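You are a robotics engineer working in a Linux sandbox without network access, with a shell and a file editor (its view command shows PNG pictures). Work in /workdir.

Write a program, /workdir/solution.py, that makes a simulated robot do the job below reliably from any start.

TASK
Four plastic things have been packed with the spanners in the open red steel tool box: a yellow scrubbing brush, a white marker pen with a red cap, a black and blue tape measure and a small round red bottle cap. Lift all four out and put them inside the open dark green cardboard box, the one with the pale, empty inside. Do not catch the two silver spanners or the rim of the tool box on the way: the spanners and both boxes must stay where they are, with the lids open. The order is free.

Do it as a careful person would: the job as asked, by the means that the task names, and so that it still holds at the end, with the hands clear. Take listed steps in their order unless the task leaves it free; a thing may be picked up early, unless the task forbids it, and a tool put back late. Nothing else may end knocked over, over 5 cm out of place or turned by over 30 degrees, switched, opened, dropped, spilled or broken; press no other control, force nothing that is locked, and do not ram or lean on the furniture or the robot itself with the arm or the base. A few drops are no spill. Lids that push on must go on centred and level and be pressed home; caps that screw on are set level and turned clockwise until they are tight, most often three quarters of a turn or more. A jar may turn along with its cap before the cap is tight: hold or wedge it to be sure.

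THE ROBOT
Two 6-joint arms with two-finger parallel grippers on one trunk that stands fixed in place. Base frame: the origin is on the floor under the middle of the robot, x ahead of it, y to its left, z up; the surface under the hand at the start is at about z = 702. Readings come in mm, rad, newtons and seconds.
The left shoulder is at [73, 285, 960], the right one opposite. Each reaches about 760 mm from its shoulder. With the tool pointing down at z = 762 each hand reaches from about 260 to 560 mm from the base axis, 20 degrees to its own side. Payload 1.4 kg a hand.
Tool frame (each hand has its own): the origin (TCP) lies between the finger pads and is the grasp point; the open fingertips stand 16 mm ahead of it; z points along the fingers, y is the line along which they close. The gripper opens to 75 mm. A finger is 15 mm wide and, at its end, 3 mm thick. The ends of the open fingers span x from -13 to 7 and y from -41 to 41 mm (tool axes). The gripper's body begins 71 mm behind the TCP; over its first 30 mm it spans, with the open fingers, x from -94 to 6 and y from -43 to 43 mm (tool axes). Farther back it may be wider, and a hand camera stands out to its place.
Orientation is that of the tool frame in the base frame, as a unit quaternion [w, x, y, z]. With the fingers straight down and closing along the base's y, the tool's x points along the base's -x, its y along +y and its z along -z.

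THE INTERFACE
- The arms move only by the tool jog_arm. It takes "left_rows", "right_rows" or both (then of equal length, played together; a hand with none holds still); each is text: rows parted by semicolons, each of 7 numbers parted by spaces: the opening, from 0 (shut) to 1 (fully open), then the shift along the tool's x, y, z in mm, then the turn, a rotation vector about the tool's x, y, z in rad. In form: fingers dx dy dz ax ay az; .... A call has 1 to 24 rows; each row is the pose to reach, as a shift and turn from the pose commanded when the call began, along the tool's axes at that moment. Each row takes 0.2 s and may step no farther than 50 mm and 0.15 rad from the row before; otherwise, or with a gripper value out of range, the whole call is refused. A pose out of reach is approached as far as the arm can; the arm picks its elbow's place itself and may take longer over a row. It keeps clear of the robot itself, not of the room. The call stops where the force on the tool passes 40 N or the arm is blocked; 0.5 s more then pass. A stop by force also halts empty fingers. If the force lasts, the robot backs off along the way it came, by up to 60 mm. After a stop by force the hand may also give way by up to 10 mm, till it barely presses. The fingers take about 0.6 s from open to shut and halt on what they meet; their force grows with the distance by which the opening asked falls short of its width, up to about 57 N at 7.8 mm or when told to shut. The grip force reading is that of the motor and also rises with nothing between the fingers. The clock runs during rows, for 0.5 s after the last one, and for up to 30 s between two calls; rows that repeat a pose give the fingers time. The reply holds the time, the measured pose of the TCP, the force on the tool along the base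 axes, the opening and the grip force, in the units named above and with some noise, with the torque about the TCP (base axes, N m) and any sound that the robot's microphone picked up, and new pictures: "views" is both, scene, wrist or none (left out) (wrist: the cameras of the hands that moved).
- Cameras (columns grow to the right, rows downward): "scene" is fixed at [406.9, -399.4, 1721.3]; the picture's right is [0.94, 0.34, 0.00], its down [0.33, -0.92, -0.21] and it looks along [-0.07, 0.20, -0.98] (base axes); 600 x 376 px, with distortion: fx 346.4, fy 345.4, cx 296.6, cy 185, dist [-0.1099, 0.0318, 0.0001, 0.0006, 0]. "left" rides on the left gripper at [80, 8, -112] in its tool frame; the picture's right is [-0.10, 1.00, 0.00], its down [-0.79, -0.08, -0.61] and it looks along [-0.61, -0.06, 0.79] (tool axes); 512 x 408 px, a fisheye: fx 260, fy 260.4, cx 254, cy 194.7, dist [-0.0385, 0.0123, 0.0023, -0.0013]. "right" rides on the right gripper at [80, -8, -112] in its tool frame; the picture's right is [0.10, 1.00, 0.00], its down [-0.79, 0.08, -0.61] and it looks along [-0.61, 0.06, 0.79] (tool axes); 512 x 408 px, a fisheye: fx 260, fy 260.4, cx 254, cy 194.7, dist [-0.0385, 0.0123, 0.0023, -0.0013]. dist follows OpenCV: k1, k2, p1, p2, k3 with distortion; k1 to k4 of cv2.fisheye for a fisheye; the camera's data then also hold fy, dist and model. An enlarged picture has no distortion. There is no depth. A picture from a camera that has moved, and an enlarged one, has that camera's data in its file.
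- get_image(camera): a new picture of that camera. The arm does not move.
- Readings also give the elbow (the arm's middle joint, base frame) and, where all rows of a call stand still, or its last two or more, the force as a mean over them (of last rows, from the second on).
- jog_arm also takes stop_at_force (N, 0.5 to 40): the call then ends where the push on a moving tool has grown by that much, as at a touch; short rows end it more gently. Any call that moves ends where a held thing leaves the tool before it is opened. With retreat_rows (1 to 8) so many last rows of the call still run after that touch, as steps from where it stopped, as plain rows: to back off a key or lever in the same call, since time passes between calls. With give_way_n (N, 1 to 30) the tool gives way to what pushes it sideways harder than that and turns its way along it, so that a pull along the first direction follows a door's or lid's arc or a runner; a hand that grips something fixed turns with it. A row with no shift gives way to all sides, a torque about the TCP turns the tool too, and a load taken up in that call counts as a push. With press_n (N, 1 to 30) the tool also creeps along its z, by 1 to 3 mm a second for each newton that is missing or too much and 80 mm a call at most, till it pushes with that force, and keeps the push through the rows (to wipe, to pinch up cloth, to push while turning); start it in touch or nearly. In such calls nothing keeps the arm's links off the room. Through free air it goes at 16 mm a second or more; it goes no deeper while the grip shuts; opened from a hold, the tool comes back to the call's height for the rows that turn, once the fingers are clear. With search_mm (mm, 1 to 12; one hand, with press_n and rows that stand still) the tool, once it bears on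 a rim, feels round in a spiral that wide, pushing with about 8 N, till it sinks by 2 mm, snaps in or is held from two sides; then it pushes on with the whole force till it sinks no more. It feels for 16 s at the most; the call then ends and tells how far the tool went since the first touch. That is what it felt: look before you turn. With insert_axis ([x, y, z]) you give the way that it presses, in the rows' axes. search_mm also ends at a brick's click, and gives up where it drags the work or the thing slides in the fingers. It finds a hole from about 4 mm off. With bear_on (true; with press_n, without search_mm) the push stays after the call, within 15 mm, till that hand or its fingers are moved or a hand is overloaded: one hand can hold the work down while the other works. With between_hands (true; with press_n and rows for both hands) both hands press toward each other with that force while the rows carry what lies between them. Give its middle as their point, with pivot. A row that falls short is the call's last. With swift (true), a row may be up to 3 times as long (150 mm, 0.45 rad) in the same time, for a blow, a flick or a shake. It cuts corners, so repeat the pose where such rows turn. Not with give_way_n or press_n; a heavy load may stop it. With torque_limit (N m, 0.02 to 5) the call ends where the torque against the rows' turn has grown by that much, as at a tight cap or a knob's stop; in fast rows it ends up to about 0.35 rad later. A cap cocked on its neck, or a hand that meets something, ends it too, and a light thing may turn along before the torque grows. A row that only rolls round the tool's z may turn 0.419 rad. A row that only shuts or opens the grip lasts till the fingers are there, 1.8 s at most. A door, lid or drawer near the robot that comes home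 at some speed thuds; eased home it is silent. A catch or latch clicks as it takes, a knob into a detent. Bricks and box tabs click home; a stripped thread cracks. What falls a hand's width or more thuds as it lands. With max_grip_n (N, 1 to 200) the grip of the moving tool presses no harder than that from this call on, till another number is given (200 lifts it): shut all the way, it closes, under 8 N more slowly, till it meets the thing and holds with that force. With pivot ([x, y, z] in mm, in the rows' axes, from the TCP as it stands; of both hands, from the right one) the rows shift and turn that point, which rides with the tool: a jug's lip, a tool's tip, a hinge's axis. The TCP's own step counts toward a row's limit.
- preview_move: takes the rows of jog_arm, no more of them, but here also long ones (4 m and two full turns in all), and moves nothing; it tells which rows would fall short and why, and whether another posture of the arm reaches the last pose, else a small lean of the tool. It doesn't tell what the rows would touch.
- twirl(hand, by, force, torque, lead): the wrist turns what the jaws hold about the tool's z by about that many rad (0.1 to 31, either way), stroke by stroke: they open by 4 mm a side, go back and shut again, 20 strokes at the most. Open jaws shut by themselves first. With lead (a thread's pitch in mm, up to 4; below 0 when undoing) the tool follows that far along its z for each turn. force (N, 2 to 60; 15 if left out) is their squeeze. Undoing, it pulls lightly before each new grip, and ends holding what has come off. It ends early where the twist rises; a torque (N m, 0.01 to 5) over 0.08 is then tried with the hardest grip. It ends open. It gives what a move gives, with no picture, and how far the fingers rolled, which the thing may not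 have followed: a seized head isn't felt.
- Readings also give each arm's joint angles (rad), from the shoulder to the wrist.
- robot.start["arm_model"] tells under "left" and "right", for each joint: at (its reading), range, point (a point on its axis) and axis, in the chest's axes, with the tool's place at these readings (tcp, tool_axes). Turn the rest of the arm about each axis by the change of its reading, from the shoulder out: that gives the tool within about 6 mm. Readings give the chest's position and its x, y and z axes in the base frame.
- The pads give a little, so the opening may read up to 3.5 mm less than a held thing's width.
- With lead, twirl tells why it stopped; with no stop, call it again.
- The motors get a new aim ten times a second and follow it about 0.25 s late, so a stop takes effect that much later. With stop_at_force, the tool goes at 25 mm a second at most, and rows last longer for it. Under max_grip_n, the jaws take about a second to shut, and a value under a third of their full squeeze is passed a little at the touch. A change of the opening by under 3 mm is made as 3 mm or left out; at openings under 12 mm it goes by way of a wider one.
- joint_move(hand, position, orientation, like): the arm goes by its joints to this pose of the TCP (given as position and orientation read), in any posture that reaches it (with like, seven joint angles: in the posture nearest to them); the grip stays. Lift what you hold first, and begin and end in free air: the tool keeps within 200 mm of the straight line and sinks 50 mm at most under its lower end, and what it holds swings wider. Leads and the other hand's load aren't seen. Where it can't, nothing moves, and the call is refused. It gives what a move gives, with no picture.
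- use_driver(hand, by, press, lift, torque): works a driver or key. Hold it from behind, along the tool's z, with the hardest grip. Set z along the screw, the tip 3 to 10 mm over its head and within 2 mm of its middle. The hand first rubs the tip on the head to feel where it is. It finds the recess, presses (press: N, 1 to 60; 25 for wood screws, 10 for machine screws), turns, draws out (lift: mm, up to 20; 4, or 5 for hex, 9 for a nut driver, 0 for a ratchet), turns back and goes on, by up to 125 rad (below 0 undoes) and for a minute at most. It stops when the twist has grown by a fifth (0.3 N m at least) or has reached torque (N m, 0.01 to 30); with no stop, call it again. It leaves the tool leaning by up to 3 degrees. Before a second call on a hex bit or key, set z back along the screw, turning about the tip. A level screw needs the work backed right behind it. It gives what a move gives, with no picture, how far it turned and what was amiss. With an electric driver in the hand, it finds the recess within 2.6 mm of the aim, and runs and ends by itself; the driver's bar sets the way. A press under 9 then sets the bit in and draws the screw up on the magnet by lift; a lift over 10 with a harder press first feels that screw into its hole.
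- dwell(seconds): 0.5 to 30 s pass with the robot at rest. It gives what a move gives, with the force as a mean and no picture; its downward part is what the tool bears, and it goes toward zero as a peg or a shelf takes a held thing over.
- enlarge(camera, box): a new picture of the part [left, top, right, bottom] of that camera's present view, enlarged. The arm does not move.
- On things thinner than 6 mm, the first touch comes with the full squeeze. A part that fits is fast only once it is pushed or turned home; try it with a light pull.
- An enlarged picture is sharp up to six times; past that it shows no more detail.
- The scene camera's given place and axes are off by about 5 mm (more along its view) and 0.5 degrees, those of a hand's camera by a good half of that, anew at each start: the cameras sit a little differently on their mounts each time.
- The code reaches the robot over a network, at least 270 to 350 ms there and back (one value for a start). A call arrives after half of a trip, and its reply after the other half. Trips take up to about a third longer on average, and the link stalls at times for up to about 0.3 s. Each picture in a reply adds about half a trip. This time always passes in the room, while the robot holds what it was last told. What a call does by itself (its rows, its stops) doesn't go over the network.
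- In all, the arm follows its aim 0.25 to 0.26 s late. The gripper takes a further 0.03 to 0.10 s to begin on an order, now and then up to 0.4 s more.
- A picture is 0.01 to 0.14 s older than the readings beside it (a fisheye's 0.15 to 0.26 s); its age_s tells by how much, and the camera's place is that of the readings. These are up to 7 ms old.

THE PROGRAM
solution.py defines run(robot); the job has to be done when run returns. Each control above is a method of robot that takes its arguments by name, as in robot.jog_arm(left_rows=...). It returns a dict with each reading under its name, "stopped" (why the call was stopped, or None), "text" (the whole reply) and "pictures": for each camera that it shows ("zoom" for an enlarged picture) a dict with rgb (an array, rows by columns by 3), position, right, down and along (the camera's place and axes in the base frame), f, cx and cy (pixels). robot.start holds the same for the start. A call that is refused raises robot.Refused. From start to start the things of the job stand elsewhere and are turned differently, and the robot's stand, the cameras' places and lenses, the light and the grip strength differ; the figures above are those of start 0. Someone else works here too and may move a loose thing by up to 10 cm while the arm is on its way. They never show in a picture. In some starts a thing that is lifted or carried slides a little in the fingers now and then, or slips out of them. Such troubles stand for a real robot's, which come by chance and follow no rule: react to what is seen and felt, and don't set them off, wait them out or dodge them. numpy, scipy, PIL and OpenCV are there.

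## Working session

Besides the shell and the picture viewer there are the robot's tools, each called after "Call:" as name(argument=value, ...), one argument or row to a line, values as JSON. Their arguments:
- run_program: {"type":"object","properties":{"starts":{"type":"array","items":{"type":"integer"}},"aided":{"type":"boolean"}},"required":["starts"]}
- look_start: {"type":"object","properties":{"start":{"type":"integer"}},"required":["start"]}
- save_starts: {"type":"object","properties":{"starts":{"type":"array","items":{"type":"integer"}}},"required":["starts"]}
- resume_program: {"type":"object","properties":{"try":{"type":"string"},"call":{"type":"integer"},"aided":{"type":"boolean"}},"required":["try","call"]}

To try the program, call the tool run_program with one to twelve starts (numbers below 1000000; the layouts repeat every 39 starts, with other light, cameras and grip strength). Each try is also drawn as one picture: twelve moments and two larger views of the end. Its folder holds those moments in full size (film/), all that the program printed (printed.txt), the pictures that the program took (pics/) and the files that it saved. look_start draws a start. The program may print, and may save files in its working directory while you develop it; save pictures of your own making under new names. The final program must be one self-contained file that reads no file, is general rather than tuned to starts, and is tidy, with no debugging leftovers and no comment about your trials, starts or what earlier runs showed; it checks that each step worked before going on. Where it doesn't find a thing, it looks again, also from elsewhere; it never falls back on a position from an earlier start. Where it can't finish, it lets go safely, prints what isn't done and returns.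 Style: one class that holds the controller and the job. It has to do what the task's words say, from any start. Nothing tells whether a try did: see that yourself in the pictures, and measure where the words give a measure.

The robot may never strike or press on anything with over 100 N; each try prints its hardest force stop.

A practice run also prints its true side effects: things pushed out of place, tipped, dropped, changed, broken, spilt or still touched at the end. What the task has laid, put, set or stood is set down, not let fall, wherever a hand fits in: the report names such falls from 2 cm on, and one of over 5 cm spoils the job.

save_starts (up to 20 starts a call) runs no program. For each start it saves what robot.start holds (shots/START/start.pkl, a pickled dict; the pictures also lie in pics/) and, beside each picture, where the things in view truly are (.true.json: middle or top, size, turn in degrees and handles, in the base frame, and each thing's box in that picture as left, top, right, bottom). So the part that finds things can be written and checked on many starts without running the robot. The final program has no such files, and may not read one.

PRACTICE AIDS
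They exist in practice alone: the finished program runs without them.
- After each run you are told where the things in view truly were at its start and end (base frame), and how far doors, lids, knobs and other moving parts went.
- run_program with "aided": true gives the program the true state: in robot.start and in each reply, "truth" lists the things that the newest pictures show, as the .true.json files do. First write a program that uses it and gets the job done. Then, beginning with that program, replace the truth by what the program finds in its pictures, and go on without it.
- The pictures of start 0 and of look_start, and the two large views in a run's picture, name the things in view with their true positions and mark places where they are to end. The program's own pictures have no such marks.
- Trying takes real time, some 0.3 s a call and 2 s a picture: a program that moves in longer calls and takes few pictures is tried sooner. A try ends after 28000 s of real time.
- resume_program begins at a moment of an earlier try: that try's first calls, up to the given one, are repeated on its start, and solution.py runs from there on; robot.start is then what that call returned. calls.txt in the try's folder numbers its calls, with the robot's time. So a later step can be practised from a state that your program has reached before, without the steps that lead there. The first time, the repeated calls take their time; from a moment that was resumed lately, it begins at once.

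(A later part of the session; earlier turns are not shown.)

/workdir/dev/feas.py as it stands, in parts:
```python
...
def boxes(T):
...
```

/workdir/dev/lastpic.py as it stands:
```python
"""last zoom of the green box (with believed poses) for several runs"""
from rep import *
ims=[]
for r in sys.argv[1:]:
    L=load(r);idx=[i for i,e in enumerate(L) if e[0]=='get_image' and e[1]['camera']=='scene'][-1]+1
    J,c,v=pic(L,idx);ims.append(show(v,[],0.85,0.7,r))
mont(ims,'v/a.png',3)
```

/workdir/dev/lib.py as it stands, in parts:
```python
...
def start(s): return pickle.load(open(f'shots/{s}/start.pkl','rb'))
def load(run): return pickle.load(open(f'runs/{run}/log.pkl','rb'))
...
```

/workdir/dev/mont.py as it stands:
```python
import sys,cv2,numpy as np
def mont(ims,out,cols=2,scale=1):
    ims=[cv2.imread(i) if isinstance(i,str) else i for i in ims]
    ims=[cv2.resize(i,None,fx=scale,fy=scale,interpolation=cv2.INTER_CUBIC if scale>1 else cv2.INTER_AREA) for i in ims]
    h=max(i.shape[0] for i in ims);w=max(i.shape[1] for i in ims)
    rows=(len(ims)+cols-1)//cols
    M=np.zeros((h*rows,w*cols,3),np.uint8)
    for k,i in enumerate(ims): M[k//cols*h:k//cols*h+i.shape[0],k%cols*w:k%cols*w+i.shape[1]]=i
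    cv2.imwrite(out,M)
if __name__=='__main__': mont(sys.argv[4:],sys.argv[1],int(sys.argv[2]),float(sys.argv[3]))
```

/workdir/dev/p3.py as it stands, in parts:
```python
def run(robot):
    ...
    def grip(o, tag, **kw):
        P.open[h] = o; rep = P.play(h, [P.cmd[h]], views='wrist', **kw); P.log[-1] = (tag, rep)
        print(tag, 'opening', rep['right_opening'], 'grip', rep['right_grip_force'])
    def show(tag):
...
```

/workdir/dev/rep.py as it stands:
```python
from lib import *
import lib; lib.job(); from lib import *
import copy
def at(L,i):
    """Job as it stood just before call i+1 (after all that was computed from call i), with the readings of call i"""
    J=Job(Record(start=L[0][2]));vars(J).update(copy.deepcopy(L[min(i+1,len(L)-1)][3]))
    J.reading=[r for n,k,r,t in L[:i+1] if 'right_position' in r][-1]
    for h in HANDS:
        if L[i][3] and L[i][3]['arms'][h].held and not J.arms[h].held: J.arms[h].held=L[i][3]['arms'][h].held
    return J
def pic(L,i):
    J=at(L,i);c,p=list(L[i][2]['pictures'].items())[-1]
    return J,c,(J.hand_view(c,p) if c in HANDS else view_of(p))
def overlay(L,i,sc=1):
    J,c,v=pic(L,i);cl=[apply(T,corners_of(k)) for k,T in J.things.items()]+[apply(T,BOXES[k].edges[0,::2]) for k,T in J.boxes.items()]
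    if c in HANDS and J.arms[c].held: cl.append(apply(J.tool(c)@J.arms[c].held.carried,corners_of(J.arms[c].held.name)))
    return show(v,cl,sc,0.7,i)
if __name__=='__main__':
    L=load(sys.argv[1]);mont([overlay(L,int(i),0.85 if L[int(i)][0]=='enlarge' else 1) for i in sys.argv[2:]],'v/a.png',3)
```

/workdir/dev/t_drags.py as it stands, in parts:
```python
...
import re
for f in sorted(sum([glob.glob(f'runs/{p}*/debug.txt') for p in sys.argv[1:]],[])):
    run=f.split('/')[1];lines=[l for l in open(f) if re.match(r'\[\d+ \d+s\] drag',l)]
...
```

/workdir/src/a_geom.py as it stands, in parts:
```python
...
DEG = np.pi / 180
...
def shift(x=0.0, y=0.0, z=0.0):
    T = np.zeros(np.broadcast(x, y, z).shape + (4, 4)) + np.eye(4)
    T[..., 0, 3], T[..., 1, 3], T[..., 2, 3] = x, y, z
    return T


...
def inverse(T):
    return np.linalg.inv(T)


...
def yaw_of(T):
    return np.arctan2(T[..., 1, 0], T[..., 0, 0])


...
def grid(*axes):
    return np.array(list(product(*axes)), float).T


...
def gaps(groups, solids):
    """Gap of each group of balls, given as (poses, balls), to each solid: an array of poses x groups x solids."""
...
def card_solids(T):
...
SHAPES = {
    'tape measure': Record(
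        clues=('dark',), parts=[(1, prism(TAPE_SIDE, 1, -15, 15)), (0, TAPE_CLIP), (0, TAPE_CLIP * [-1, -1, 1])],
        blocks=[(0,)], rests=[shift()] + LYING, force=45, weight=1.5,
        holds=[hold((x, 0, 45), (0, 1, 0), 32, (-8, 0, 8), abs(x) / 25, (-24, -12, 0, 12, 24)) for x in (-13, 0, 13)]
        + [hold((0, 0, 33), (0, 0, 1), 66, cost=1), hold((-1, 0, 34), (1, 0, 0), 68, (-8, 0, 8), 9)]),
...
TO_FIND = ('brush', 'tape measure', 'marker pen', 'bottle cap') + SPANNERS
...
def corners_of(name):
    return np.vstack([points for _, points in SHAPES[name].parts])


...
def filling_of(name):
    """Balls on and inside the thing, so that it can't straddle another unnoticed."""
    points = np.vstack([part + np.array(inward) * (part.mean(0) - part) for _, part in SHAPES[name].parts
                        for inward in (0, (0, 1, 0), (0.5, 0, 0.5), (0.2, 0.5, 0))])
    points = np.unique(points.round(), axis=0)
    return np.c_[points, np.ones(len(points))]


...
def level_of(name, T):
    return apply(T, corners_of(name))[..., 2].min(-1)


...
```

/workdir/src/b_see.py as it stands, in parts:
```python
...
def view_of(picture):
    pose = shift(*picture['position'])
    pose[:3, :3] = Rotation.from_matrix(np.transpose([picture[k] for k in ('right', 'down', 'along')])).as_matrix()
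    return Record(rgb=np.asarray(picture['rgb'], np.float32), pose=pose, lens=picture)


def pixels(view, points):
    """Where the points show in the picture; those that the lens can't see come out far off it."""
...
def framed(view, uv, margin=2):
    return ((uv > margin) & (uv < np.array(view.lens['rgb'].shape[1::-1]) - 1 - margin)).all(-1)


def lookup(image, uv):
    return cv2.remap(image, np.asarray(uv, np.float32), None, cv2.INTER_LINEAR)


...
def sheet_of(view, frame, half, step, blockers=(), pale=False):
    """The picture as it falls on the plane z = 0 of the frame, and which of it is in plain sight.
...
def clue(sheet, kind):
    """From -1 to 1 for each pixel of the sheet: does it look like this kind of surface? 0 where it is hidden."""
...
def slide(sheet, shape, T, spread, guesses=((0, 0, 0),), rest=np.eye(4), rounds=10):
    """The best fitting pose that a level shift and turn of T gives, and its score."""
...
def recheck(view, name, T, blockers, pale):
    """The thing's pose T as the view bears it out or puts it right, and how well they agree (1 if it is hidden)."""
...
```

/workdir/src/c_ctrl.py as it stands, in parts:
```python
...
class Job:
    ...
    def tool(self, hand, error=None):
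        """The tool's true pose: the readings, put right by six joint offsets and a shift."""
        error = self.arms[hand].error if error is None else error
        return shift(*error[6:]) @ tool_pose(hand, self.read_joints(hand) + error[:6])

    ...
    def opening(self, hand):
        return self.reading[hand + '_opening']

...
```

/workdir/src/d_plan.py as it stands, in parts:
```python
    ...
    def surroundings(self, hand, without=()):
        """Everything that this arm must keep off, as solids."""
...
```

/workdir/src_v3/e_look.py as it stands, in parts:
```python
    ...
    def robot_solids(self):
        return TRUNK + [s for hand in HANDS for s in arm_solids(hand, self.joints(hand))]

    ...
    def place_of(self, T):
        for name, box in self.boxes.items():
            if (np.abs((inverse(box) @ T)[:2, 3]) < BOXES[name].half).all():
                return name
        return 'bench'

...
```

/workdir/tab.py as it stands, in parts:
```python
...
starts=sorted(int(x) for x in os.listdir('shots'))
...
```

View /workdir/v/a.png

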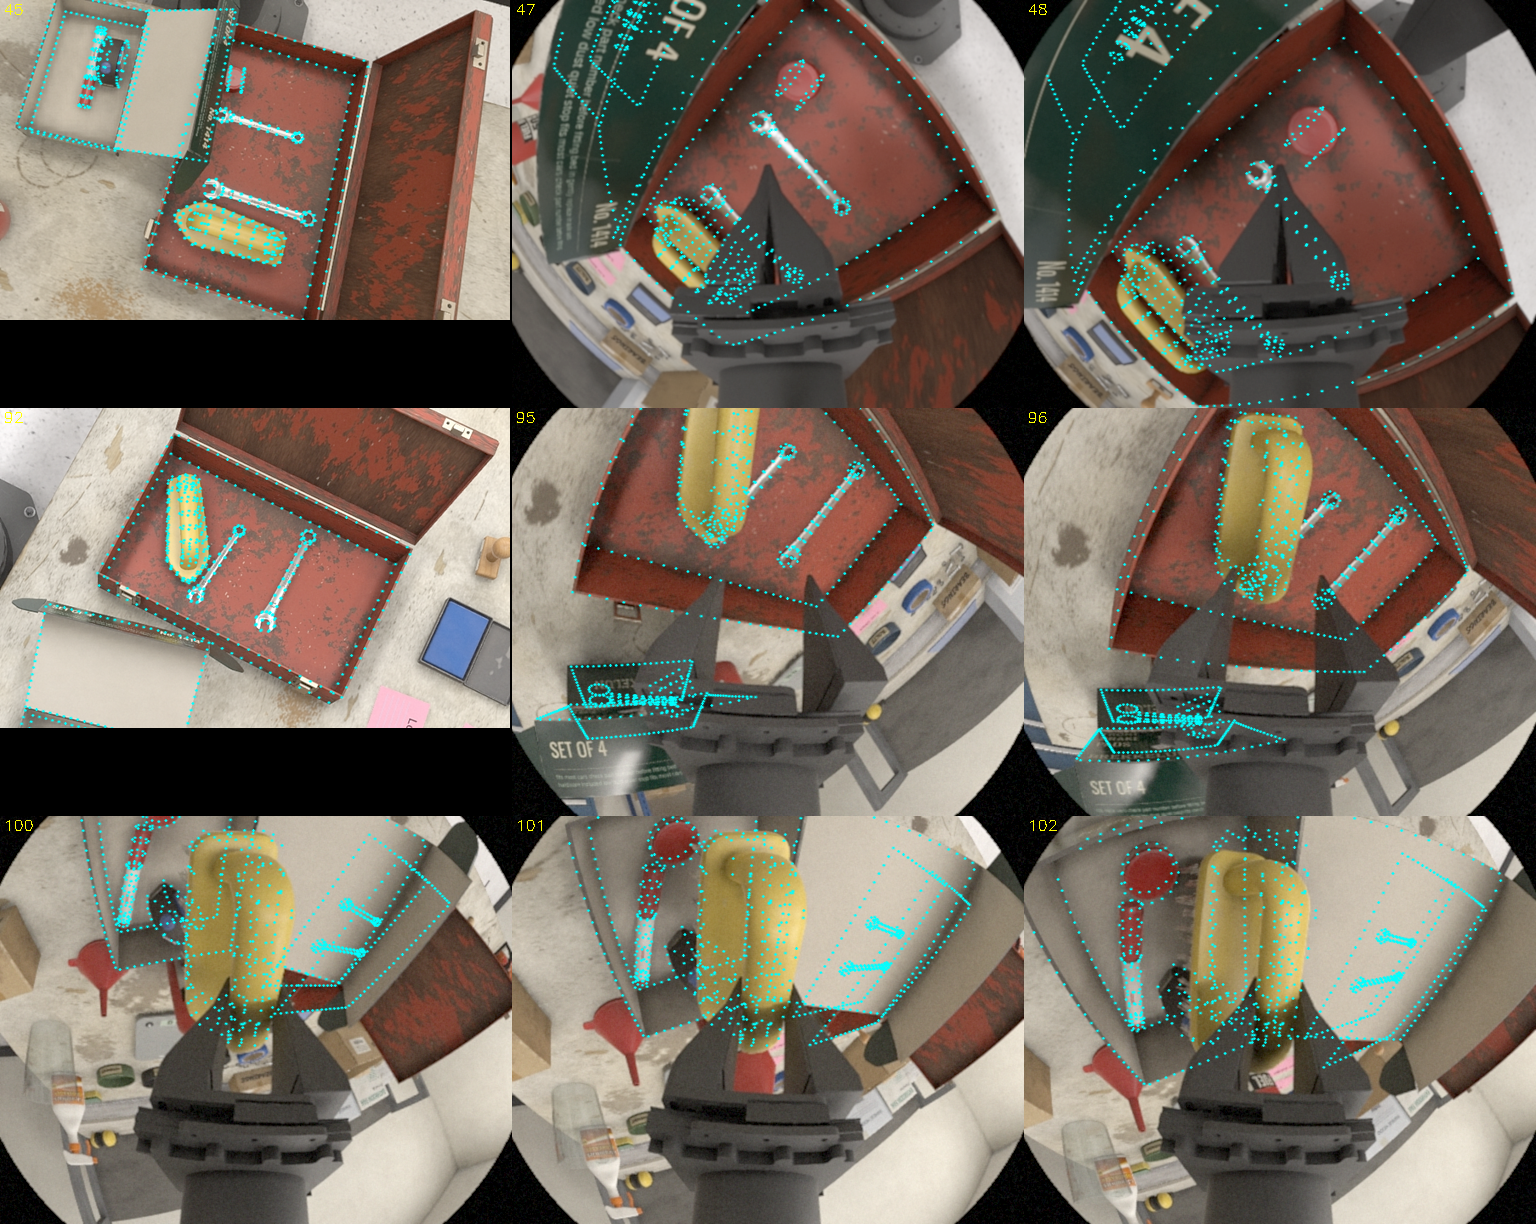

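```bash
cd /workdir; cat > dev/t_put.py <<'E'
"""planned place vs where the next survey sees the thing (thing's axes)"""
from rep import *
import re
res={}
for f in sorted(sum([glob.glob(f'runs/{p}*/debug.txt') for p in sys.argv[1:]],[])):
    run=f.split('/')[1];L=load(run)
    for l in open(f):
        m=re.match(r'\[(\d+) \d+s\] put (.*?) \[(.*?)\]',l)
        if not m: continue
        i,name,miss=int(m[1]),m[2],np.array(m[3].split(),float)
        j=next((k for k in range(i+1,len(L)) if L[k][0]=='get_image' and L[k][1]['camera']=='scene'),None)
        J=at(L,j+1);A=L[j][3]['things'][name]
        if J.place_of(A)!='card': continue
        v=view_of(L[j+1][2]['pictures']['zoom']);B,ag=recheck(v,name,A,J.surroundings(None,(name,))[1:],True)
        sh=sheet_of(v,shift(*A[:2,3],level_of(name,A)+np.ptp(corners_of(name)[:,2])/2),(140,140),1.0,J.surroundings(None,(name,))[1:],True);B=slide(sh,SHAPES[name],B,3)[0]
        d=inverse(A)@B;h=L[i][3]['arms'];hand=[k for k in h if h[k].held][0];c=inverse(h[hand].held.carried)
        g=gaps([(A[None],filling_of(name))],card_solids(J.boxes['card'])[:4]).min()
        res.setdefault(name,[]).append(f"{run[4:].replace('start','')}{hand[0]} err {d[0,3]:.0f},{d[1,3]:.0f},{yaw_of(d)/DEG:.0f} miss {miss.round().astype(int).tolist()} wall {g:.0f}"+(f" tz {c[:3,2].round(1).tolist()} tx {c[0,0]:.0f}" if name=='brush' else ''))
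for k,v in res.items(): print(k);print(('\n' if k=='brush' else '; ').join(x if k=='brush' else x.split(' miss')[0] for x in v))
E
python dev/t_put.py 011 012; python dev/lastpic.py 012_start{107,94,61,111,59,57}
```

```text
marker pen
47r err 5,5,0; 55r err 2,5,1; 55r err 4,10,-0; 59l err 0,1,-1; 59r err 0,1,-2; 65r err -3,-1,-1; 68r err -5,1,1; 71r err 3,6,-7; 72l err -1,-1,-0; 73l err -0,-1,0; 75l err 3,-3,2; 77r err -4,3,-1; 107r err 3,1,2; 110r err -0,1,0; 111l err 2,-3,-1; 49r err 7,-0,-0; 57r err -0,-2,-1; 59l err 0,2,-1; 61r err 5,-3,-2; 63r err 1,1,-1; 64r err -0,-2,-1; 75l err -2,-5,2; 94l err 1,-1,-0
tape measure
47r err 0,1,2; 55r err -1,4,-1; 59l err -4,0,0; 65r err -0,-1,-2; 68r err -2,-3,-2; 71r err 3,3,-4; 72r err -1,6,7; 73l err 3,-12,-18; 75r err 7,-5,-13; 77r err -2,-0,2; 107r err -3,0,5; 110r err -3,3,-1; 111r err -4,0,5; 49r err -4,3,-2; 57r err 0,-0,-0; 59l err -0,-3,-3; 61r err -1,4,2; 63r err -2,1,-0; 64r err -5,-1,-2; 75r err 2,-4,3; 94r err -2,2,2
bottle cap
47r err 2,1,-6; 55r err 3,-2,-25; 59l err -1,-5,28; 65r err -3,-3,-1; 68r err -0,2,16; 71r err 3,1,2; 72r err 18,-2,-5; 72r err 3,-1,-16; 73l err -2,-7,-18; 75l err 5,0,0; 77r err 3,5,-10; 107r err -1,-0,-4; 110r err -5,-0,7; 111r err 1,-4,-0; 49r err -2,1,7; 57r err -0,-2,9; 59r err -0,-1,15; 59r err -0,2,-15; 61r err -0,1,5; 63r err -1,4,-21; 64r err -2,-4,-16; 94r err -3,0,35
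brush
47l err -6,-1,1 miss [3, -3, 2] wall 9 tz [0.2, 0.7, -0.7] tx -1
55r err -2,-4,7 miss [-2, 0, -6] wall 7 tz [-0.8, 0.5, -0.5] tx 1
59l err 1,-13,6 miss [7, -4, 10] wall -2 tz [0.3, 0.5, -0.8] tx -1
65r err 8,-7,-0 miss [-2, -1, 17] wall 1 tz [-0.2, -0.0, -1.0] tx -1
68r err -9,-1,-5 miss [2, 7, 11] wall -2 tz [0.2, 0.7, -0.7] tx -1
71l err -5,1,0 miss [2, -1, 1] wall 4 tz [0.2, 0.4, -0.9] tx -1
72l err 5,-10,-7 miss [5, -5, 12] wall 6 tz [0.5, 0.5, -0.7] tx -1
73l err 15,-14,0 miss [10, -8, 17] wall -2 tz [0.5, 0.5, -0.7] tx -1
77r err -8,20,-1 miss [-1, 0, -4] wall 4 tz [-0.8, 0.2, -0.6] tx 1
107r err 7,5,-1 miss [6, 4, 18] wall -0 tz [0.2, 0.7, -0.7] tx -1
110l err -1,-1,-0 miss [2, -1, -1] wall 10 tz [0.2, 0.4, -0.9] tx -1
111l err -3,-4,-5 miss [1, 2, -2] wall 3 tz [0.6, 0.3, -0.7] tx -1
49r err 2,3,-0 miss [0, 0, -4] wall 4 tz [-0.2, 0.0, -1.0] tx 1
57r err -6,-3,-1 miss [1, 1, -3] wall 9 tz [-0.2, 0.4, -0.9] tx -1
59r err 1,-3,-2 miss [0, 2, 4] wall 5 tz [0.0, 0.4, -0.9] tx -1
61r err 1,-5,1 miss [0, 0, -4] wall 7 tz [-0.2, -0.0, -1.0] tx 1
63r err 6,-0,-2 miss [-1, 0, -4] wall 5 tz [-0.5, 0.5, -0.7] tx 1
75r err 0,-4,-1 miss [1, 1, -3] wall 5 tz [0.0, -0.2, -1.0] tx -1
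94l err 3,6,2 miss [1, -2, -1] wall 18 tz [-0.0, 0.7, -0.7] tx 1
```

View /workdir/v/a.png

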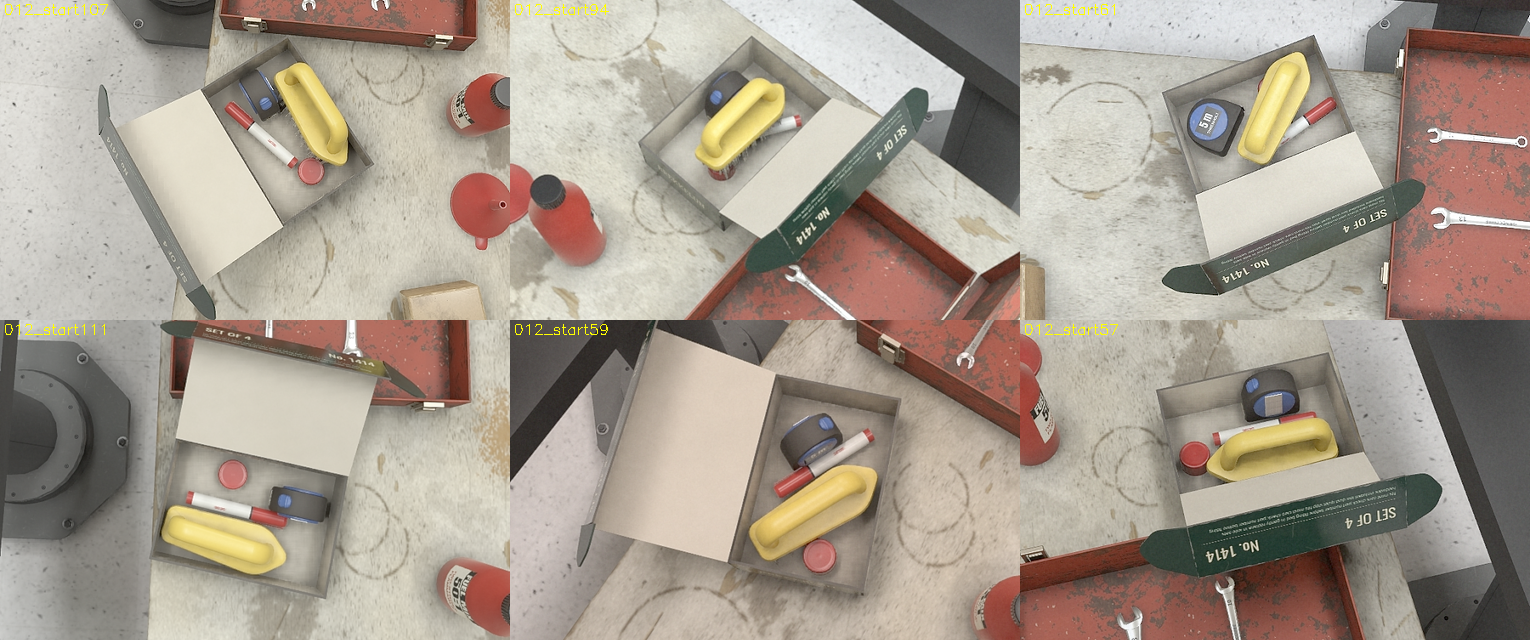

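```bash
cd /workdir; cat > dev/t_slip.py <<'E'
from rep import *
import re
for f in sorted(sum([glob.glob(f'runs/{p}*/debug.txt') for p in sys.argv[1:]],[])):
    run=f.split('/')[1];L=load(run)
    for l in open(f):
        m=re.match(r'\[(\d+) \d+s\] grip (.*?) [\d.]+ \[(.*?)\]',l)
        if not m: continue
        i,name=int(m[1]),m[2];h='left' if 'left_rows' in L[i][1] else 'right';r,n=L[i][2],L[i+1][2]
        slip=any('left the tool' in (L[k][2].get('stopped') or '') for k in (i+1,i+2))
        if not slip and name!='tape measure': continue
        c=inverse(L[i+1][3]['arms'][h].held.carried);rows=np.array([x.split() for x in L[i+1][1][h+'_rows'].split(';')],float)
        J=at(L,i);K=at(L,i+1)
        print('SLIP' if slip else '    ',run[1:].replace('_start','/'),name[:4],h[0],'open',r[h+'_opening'],n[h+'_opening'],'F',r[h+'_grip_force'],n[h+'_grip_force'],'tcp',c[:3,3].round().astype(int),'z',c[:3,2],'rows',np.linalg.norm(rows[:8,1:4],axis=1).round().astype(int)[1::2],('dz %.0f'%(K.tool(h)-J.tool(h))[2,3]+' '+' '.join(re.findall(r'sound.*',n['text']))[:50]) if slip else '')
E
python dev/t_slip.py 009 010 011 012
```

```text
Traceback (most recent call last):
  File "/workdir/dev/t_slip.py", line 13, in <module>
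    print('SLIP' if slip else '    ',run[1:].replace('_start','/'),name[:4],h[0],'open',r[h+'_opening'],n[h+'_opening'],'F',r[h+'_grip_force'],n[h+'_grip_force'],'tcp',c[:3,3].round().astype(int),'z',c[:3,2],'rows',np.linalg.norm(rows[:8,1:4],axis=1).round().astype(int)[1::2],('dz %.0f'%(K.tool(h)-J.tool(h))[2,3]+' '+' '.join(re.findall(r'sound.*',n['text']))[:50]) if slip else '')
                                                                                        ~^^^^^^^^^^^^^^
KeyError: 'right_opening'
```

```bash
cd /workdir; sed -i "s/        slip=any/        if h+'_opening' not in n: continue\n        slip=any/; s/(L\[k\]\[2\].get('stopped') or '')/str(L[k][2].get('stopped'))/" dev/t_slip.py; sed -i "s/        if h+'_opening' not in n: continue/        if h+'_opening' not in n or h+'_rows' not in L[i+1][1]: continue/" dev/t_slip.py; python dev/t_slip.py 009 010 011 012
```

```text
Traceback (most recent call last):
  File "/workdir/dev/t_slip.py", line 14, in <module>
    print('SLIP' if slip else '    ',run[1:].replace('_start','/'),name[:4],h[0],'open',r[h+'_opening'],n[h+'_opening'],'F',r[h+'_grip_force'],n[h+'_grip_force'],'tcp',c[:3,3].round().astype(int),'z',c[:3,2],'rows',np.linalg.norm(rows[:8,1:4],axis=1).round().astype(int)[1::2],('dz %.0f'%(K.tool(h)-J.tool(h))[2,3]+' '+' '.join(re.findall(r'sound.*',n['text']))[:50]) if slip else '')
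                                                                                        ~^^^^^^^^^^^^^^
KeyError: 'right_opening'
```

```bash
cd /workdir; sed -i "s/        if h+'_opening' not in n or/        if h+'_opening' not in r or h+'_opening' not in n or/" dev/t_slip.py; python dev/t_slip.py 009 010 011 012
```

```text
     10/41 tape r open 31.8 31.8 F 43.0 43.4 tcp [15  0 50] z [-0.  0. -1.] rows [ 43  98 164 242] 
     10/44 tape r open 31.7 31.7 F 40.3 39.9 tcp [ 2  0 51] z [-0.2 -0.  -1. ] rows [ 37  84 108 147] 
     10/47 tape r open 32.3 32.3 F 42.6 41.4 tcp [ 3  0 51] z [-0.3  0.  -0.9] rows [ 35  80 134 202] 
     10/67 tape l open 71.8 71.8 F 41.1 41.0 tcp [-1  2 40] z [-0. -0. -1.] rows [ 27  66 113 166] 
     10/67 tape r open 32.2 32.2 F 40.2 40.2 tcp [ 0  0 50] z [-0.2 -0.  -1. ] rows [30 60 74 84] 
SLIP 10/68 mark r open 15.8 0.0 F 27.4 22.3 tcp [-41  -1  11] z [-0.8  0.1 -0.6] rows [ 30  60  91 127] dz 89 
     10/68 tape r open 31.7 31.7 F 41.8 41.8 tcp [ 2  0 52] z [-0.2 -0.  -1. ] rows [ 37  97 166 217] 
     11/47 tape r open 32.3 31.9 F 42.3 38.4 tcp [ 3  0 49] z [-0.3 -0.  -0.9] rows [ 30  82 125 187] 
     11/55 tape r open 71.4 71.4 F 45.7 45.6 tcp [-1  3 41] z [ 0.  -0.2 -1. ] rows [ 32  74 118 162] 
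SLIP 11/59 tape l open 31.9 0.0 F 43.6 29.6 tcp [ 1  0 50] z [-0.2 -0.  -1. ] rows [ 42 113 187 220] dz 148 
     11/59 tape l open 74.1 72.2 F 42.0 43.0 tcp [-1  9 37] z [ 0.  -0.9 -0.5] rows [24 38 62 99] 
     11/65 tape r open 71.6 71.6 F 47.2 46.9 tcp [-1  0 39] z [-0.   0.2 -1. ] rows [ 39  80 139 211] 
     11/68 tape r open 31.7 31.7 F 44.9 45.8 tcp [ 2  0 49] z [-0.2  0.  -1. ] rows [ 47  99 129 167] 
     11/71 tape r open 31.8 31.8 F 41.3 41.8 tcp [-9  0 48] z [-0.5  0.  -0.9] rows [ 31  61  94 153] 
     11/72 tape r open 72.4 72.4 F 40.4 40.4 tcp [-1  4 38] z [ 0.  -0.5 -0.9] rows [ 34  62  94 136] 
     11/73 tape l open 31.8 31.8 F 42.4 42.3 tcp [ 1  0 52] z [ 0.  0. -1.] rows [ 39 104 169 228] 
SLIP 11/75 tape r open 71.3 23.5 F 45.2 0.0 tcp [-1 -4 37] z [ 0.   0.5 -0.9] rows [ 39 115 192 266] dz 154 
     11/75 tape r open 31.7 31.7 F 44.7 44.8 tcp [-9  0 49] z [-0.6  0.  -0.8] rows [35 53 62 71] 
     11/77 tape r open 71.6 71.3 F 43.8 43.8 tcp [-1  3 39] z [ 0.  -0.3 -0.9] rows [ 31  66 118 188] 
     12/107 tape r open 31.9 31.9 F 43.7 43.8 tcp [11  0 51] z [ 0.2 -0.  -1. ] rows [ 44 110 179 226] 
     12/110 tape r open 32.1 32.0 F 42.4 41.7 tcp [ 4  0 49] z [-0.5  0.  -0.9] rows [ 38  66  99 157] 
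     12/111 tape r open 31.9 31.9 F 40.2 40.3 tcp [-9  0 49] z [-0.6  0.  -0.8] rows [30 35 37 38] 
     12/49 tape r open 32.0 31.9 F 45.3 45.3 tcp [ 1  0 51] z [-0.2  0.  -1. ] rows [ 40 105 164 236] 
     12/57 tape r open 71.8 71.8 F 40.6 41.0 tcp [-1  1 39] z [ 0. -0. -1.] rows [ 28  64  92 142] 
SLIP 12/59 tape l open 31.9 0.0 F 43.8 41.6 tcp [ 2  0 49] z [-0.2  0.  -1. ] rows [ 30  83 122 163] dz 88 
     12/59 tape l open 31.9 31.9 F 43.0 43.5 tcp [ 0  0 51] z [ 0.  0. -1.] rows [ 41  94 123 167] 
SLIP 12/61 tape r open 31.9 0.0 F 44.5 0.0 tcp [ 4  0 52] z [-0.2  0.  -1. ] rows [ 39 106 182 255] dz 97 
SLIP 12/61 tape r open 31.9 8.0 F 43.9 0.1 tcp [ 2  0 51] z [-0.2  0.  -1. ] rows [ 36  98 161 232] dz 114 
SLIP 12/61 tape r open 31.9 0.0 F 43.9 0.1 tcp [ 1  0 52] z [-0.2 -0.  -1. ] rows [ 36  99 179 261] dz 118 
     12/61 tape r open 31.9 31.9 F 44.2 44.2 tcp [ 3  0 49] z [-0.3 -0.  -0.9] rows [ 34  90 166 248] 
SLIP 12/61 tape r open 31.9 0.0 F 43.6 0.1 tcp [16  0 49] z [-0.3  0.  -0.9] rows [ 31  58  99 119] dz 121 
     12/63 tape r open 31.9 31.9 F 42.5 42.6 tcp [ 0  0 51] z [ 0.2  0.  -1. ] rows [ 44 102 152 215] 
SLIP 12/64 tape r open 31.8 0.0 F 40.6 34.8 tcp [ 5  0 46] z [-0.3 -0.  -0.9] rows [ 38 108 185 258] dz 172 
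     12/64 tape r open 31.8 31.8 F 40.1 40.6 tcp [18  0 49] z [-0.6  0.  -0.8] rows [ 40  76  85 113] 
     12/75 tape r open 71.3 71.3 F 44.4 45.1 tcp [-1 -2 40] z [ 0.   0.5 -0.9] rows [ 50 125 202 275] 
     12/94 tape r open 71.5 71.5 F 47.2 47.3 tcp [-1  3 38] z [ 0.  -0.2 -1. ] rows [ 41  86 143 175] 
```

```bash
cd /workdir; cat > /tmp/a.py <<'E'
import sys;sys.path.insert(0,'dev')
from rep import *
ims=[]
for run,i in (('012_start75',45),('011_start75',68),('012_start57',45),('012_start110',45),('012_start111',60),('012_start94',52)):
    L=load(run);J,c,v=pic(L,i);T=J.things['bottle cap'];S=J.robot_solids()+J.surroundings(None,TO_FIND)[1:]
    sh=sheet_of(v,shift(*T[:2,3],716),(60,60),0.5,S)
    a=np.uint8(255*(sh.rgb[:,:,::-1]/255)**0.7);b=a.copy();b[sh.seen==0]=b[sh.seen==0]//2+[100,0,0]
    ims.append(np.hstack([a,b,np.uint8(np.dstack([clue(sh,'red')]*3)*127+128)]))
mont(ims,'v/a.png',2)
E
python /tmp/a.py
```

```text
(no output)
```

View /workdir/v/a.png

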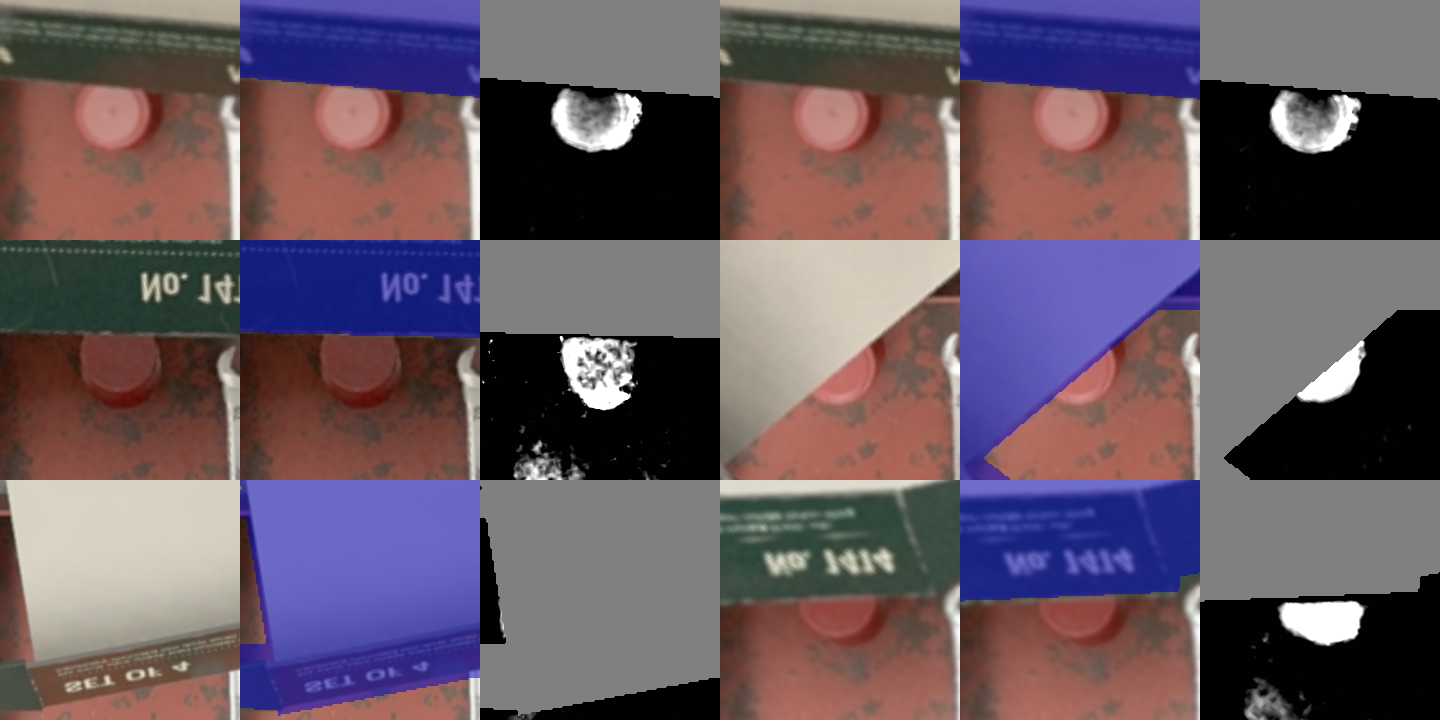

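Call:
save_starts(
  starts=[50,1001,1002,1003,1004,1005,1006,1007,1008,1009,1010,1011,1012,1013,1014,1015,1016,1017,1018,1019],
)

```text
shots/50: start.pkl, pics/000_scene.true.json, pics/000_right.true.json, pics/000_left.true.json
shots/1001: start.pkl, pics/000_scene.true.json, pics/000_right.true.json, pics/000_left.true.json
shots/1002: start.pkl, pics/000_scene.true.json, pics/000_right.true.json, pics/000_left.true.json
shots/1003: start.pkl, pics/000_scene.true.json, pics/000_right.true.json, pics/000_left.true.json
shots/1004: start.pkl, pics/000_scene.true.json, pics/000_right.true.json, pics/000_left.true.json
shots/1005: start.pkl, pics/000_scene.true.json, pics/000_right.true.json, pics/000_left.true.json
shots/1006: start.pkl, pics/000_scene.true.json, pics/000_right.true.json, pics/000_left.true.json
shots/1007: start.pkl, pics/000_scene.true.json, pics/000_right.true.json, pics/000_left.true.json
shots/1008: start.pkl, pics/000_scene.true.json, pics/000_right.true.json, pics/000_left.true.json
shots/1009: start.pkl, pics/000_scene.true.json, pics/000_right.true.json, pics/000_left.true.json
shots/1010: start.pkl, pics/000_scene.true.json, pics/000_right.true.json, pics/000_left.true.json
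shots/1011: start.pkl, pics/000_scene.true.json, pics/000_right.true.json, pics/000_left.true.json
shots/1012: start.pkl, pics/000_scene.true.json, pics/000_right.true.json, pics/000_left.true.json
shots/1013: start.pkl, pics/000_scene.true.json, pics/000_right.true.json, pics/000_left.true.json
start 1014: the simulator could not run this start; take another
shots/1015: start.pkl, pics/000_scene.true.json, pics/000_right.true.json, pics/000_left.true.json
shots/1016: start.pkl, pics/000_scene.true.json, pics/000_right.true.json, pics/000_left.true.json
shots/1017: start.pkl, pics/000_scene.true.json, pics/000_right.true.json, pics/000_left.true.json
shots/1018: start.pkl, pics/000_scene.true.json, pics/000_right.true.json, pics/000_left.true.json
shots/1019: start.pkl, pics/000_scene.true.json, pics/000_right.true.json, pics/000_left.true.json
```

Call:
save_starts(
  starts=[1020,1021,1022,1024,1025,1026,1027,1028,1029,1030,1031,1032,1033,1034,1035,1036,1037,1038,1039,1040],
)

```text
shots/1020: start.pkl, pics/000_scene.true.json, pics/000_right.true.json, pics/000_left.true.json
shots/1021: start.pkl, pics/000_scene.true.json, pics/000_right.true.json, pics/000_left.true.json
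shots/1022: start.pkl, pics/000_scene.true.json, pics/000_right.true.json, pics/000_left.true.json
shots/1024: start.pkl, pics/000_scene.true.json, pics/000_right.true.json, pics/000_left.true.json
shots/1025: start.pkl, pics/000_scene.true.json, pics/000_right.true.json, pics/000_left.true.json
shots/1026: start.pkl, pics/000_scene.true.json, pics/000_right.true.json, pics/000_left.true.json
shots/1027: start.pkl, pics/000_scene.true.json, pics/000_right.true.json, pics/000_left.true.json
shots/1028: start.pkl, pics/000_scene.true.json, pics/000_right.true.json, pics/000_left.true.json
shots/1029: start.pkl, pics/000_scene.true.json, pics/000_right.true.json, pics/000_left.true.json
shots/1030: start.pkl, pics/000_scene.true.json, pics/000_right.true.json, pics/000_left.true.json
shots/1031: start.pkl, pics/000_scene.true.json, pics/000_right.true.json, pics/000_left.true.json
shots/1032: start.pkl, pics/000_scene.true.json, pics/000_right.true.json, pics/000_left.true.json
shots/1033: start.pkl, pics/000_scene.true.json, pics/000_right.true.json, pics/000_left.true.json
shots/1034: start.pkl, pics/000_scene.true.json, pics/000_right.true.json, pics/000_left.true.json
shots/1035: start.pkl, pics/000_scene.true.json, pics/000_right.true.json, pics/000_left.true.json
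shots/1036: start.pkl, pics/000_scene.true.json, pics/000_right.true.json, pics/000_left.true.json
shots/1037: start.pkl, pics/000_scene.true.json, pics/000_right.true.json, pics/000_left.true.json
shots/1038: start.pkl, pics/000_scene.true.json, pics/000_right.true.json, pics/000_left.true.json
shots/1039: start.pkl, pics/000_scene.true.json, pics/000_right.true.json, pics/000_left.true.json
shots/1040: start.pkl, pics/000_scene.true.json, pics/000_right.true.json, pics/000_left.true.json
```

```bash
cd /workdir; cat tab.py | head -20; cat dev/t_vis.py | head -30; ls dev
```

```text
import json,pickle,os,glob,numpy as np
def truth(s):
    d={}
    for c in ['scene','left','right']:
        for t in json.load(open(f'shots/{s}/pics/000_{c}.true.json'))['things']:
            k=t['name']
            if k=='spanner': k+= 'L' if t['size'][0]>160 else 'S'
            d.setdefault(k,t)
    return d
starts=sorted(int(x) for x in os.listdir('shots'))
if __name__=='__main__':
  for s in starts:
    d=truth(s); st=pickle.load(open(f'shots/{s}/start.pkl','rb'))
    print('==',s,'L',st['left_position'],'R',st['right_position'],'chest',st['chest position'],'cam',st['pictures']['scene']['position'], st['pictures']['scene']['f'])
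    for k in sorted(d):
        t=d[k]
        if 'latch' in k: continue
        print('   ',k,t['centre'],t.get('size'),t.get('yaw'),t.get('tilt'),t.get('foot_top_z'),t.get('now',''),t.get('axis',''))
from rep import *
import re
for run in sys.argv[1:]:
    L=load(run);dbg={}
    for l in open(f'runs/{run}/debug.txt'):
        m=re.match(r'\[(\d+) \d+s\] (register|box) (.*)',l)
        if m: dbg[int(m[1])]=(m[2],re.sub(' +',' ',m[3]))
    for i,(kind,txt) in dbg.items():
        J,c,v=pic(L,i)
        if kind=='box': pts=apply(J.boxes['card'],BOXES['card'].edges.mean(0)*[.96,.96,1]);n=in_sight(v,pts,J.blockers(c));z=pts[:,2];print('B',i,[int(n[m].sum()) for m in (z<710,(z>710)&(z<774),z>774)],txt,end=' | ')
        else:
            pts=apply(J.boxes['steel'],grid(*[np.arange(20-h,h-19,15) for h in STEEL_HALF],(FLOOR+1,)).T);print('R',i,in_sight(v,pts,J.blockers(c)).sum(),txt.split('[')[0],end=' | ')
    print()
print(BOXES['card'].edges.shape)
base.py
build.py
calls.py
cam.py
collect.py
ed.py
fake.py
feas.py
feas2.py
hard.py
held.py
lastpic.py
lib.py
mont.py
odd.py
p1.py
p2.py
p3.py
reg0.py
rep.py
sum.py
t_bot.py
t_bot2.py
t_bot3.py
t_box.py
t_box2.py
t_clue.py
t_clue2.py
t_clue3.py
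t_drags.py
t_elb.py
t_fing.py
t_fing2.py
t_fit.py
t_gap.py
t_grasp.py
t_hard.py
t_hunt.py
t_lying.py
t_paths.py
t_plan.py
t_put.py
t_reg.py
t_route.py
t_sheet.py
t_shift.py
t_show.py
t_slip.py
t_start.py
t_state.py
t_tape.py
t_trace.py
t_vis.py
t_x.py
wire.py
wrap.py
```

```bash
cd /workdir; rmdir shots/1014 2>/dev/null; cat dev/t_box2.py dev/t_hunt.py; cat > /tmp/a.py <<'E'
import sys;sys.path.insert(0,'dev')
from lib import *
rows=[]
def est(im):
    l=np.log(im[::3,::3].reshape(-1,3).astype(float)+4);l=l[(l.min(1)>np.log(30))&(l.max(1)<np.log(250))]
    d=l-l[:,1:2];m=np.median(d,0)
    k=np.abs(d-m).max(1)<0.15
    return np.median(d[k],0)[[0,2]]
for s in starts:
    st=start(s);v=view_of(st['pictures']['scene'])
    def col(pts):
        uv=pixels(v,pts);uv=uv[framed(v,uv)];c=np.log(lookup(v.rgb,uv[None])[0]+4) if len(uv) else np.zeros((1,3));return np.r_[np.median(c-c[:,1:2],0)[[0,2]],np.exp(np.median(c[:,1]))/100]
    tr=col(grid(np.arange(-40,160,10),np.arange(-400,400,20),(893,)).T);be=col(grid(np.arange(300,800,20),np.arange(-600,600,20),(702,)).T)
    rows.append(np.r_[tr,be,est(v.rgb),est(st['pictures']['left']['rgb']),est(st['pictures']['right']['rgb'])])
R=np.array(rows);np.set_printoptions(precision=2)
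print('trunk r b lum | bench r b lum | est r b | left | right');print(R.mean(0),R.std(0),R.min(0),R.max(0),sep='\n');print(R[starts.index(50)])
print('est-trunk',(R[:,6:8]-R[:,:2]).mean(0),(R[:,6:8]-R[:,:2]).std(0),'est-bench',(R[:,6:8]-R[:,3:5]).std(0),'left-est',(R[:,8:10]-R[:,6:8]).std(0))
E
python /tmp/a.py
```

```text
from lib import *
out=pickle.load(open('v/boxes.pkl','rb'));ims=[]
for s in map(int,sys.argv[1:]):
    v=view_of(start(s)['pictures']['scene']);T=truth(s)
    im=show(v,[apply(out[s,k],BOXES[k].edges[0]) for k in BOXES],2.5,label=s)
    c=pixels(v,np.array([(np.array(T['red tool box']['centre'])+T['green brake pad box']['centre'])/2]))[0]*2.5
    x,y=np.clip(c-[330,260],0,np.array(im.shape[1::-1])-[660,520]).astype(int);ims.append(im[y:y+520,x:x+660])
mont(ims,'v/a.png',3)
import cProfile
cProfile.run("g=box_guesses(v,BOXES['card']);fit_box(v,BOXES['card'],g,4,1.0)",'/tmp/p')
import pstats;pstats.Stats('/tmp/p').sort_stats('tottime').print_stats(5)
from rep import *
ims=[]
for run,idx in (('009_start41',(61,78,111,130,184,204)),('009_start103',(84,102,141)),('009_start18',None)):
    L=load(run)
    if idx is None: idx=[i-1 for i in range(len(L)) if L[i][0]=='enlarge' and L[i-1][0]=='enlarge'][-3:]
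    for i in idx:
        J,c,v=pic(L,i);C=J.boxes['card'];J.things={}
        J.charts['card']=Record(view=v,frame=C@shift(z=FLOOR),half=CARD_HALF,suspect=None)
        t=time.time();fx=J.robot_solids()+J.surroundings(None,TO_FIND)[1:];J.seek('card',v,fx)
        out=[]
        for k,T in J.things.items():
            sh=sheet_of(v,shift(*T[:3,3]),(120,120),1.0,J.robot_solids()+J.surroundings(None,(k,))[1:]);out.append((k[:4],round(float(judge(sh,SHAPES[k],T)[2]),2)))
        print(run,i,round(time.time()-t,1),out)
        im=show(v,[apply(T,corners_of(k)) for k,T in J.things.items()],1.5,0.7,i);u=pixels(v,C[:3,3]+[0,0,720-C[2,3]])*1.5
        ims.append(cv2.getRectSubPix(im,(380,380),(float(u[0]),float(u[1]))))
mont(ims,'v/a.png',4)
trunk r b lum | bench r b lum | est r b | left | right
[ 0.01 -0.02  0.68  0.06 -0.12  1.42  0.03 -0.05  0.04 -0.08  0.03 -0.08]
[0.04 0.04 0.09 0.04 0.04 0.2  0.04 0.05 0.04 0.04 0.04 0.04]
[-0.07 -0.14  0.42 -0.02 -0.23  0.68 -0.05 -0.17 -0.07 -0.19 -0.04 -0.18]
[ 0.18  0.09  0.9   0.21 -0.04  1.87  0.18  0.05  0.21  0.02  0.14  0.04]
[ 0.18 -0.14  0.74  0.21 -0.23  1.63  0.18 -0.17  0.03 -0.09  0.07 -0.14]
est-trunk [ 0.01 -0.03] [0.   0.02] est-bench [0.02 0.02] left-est [0.05 0.04]
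```

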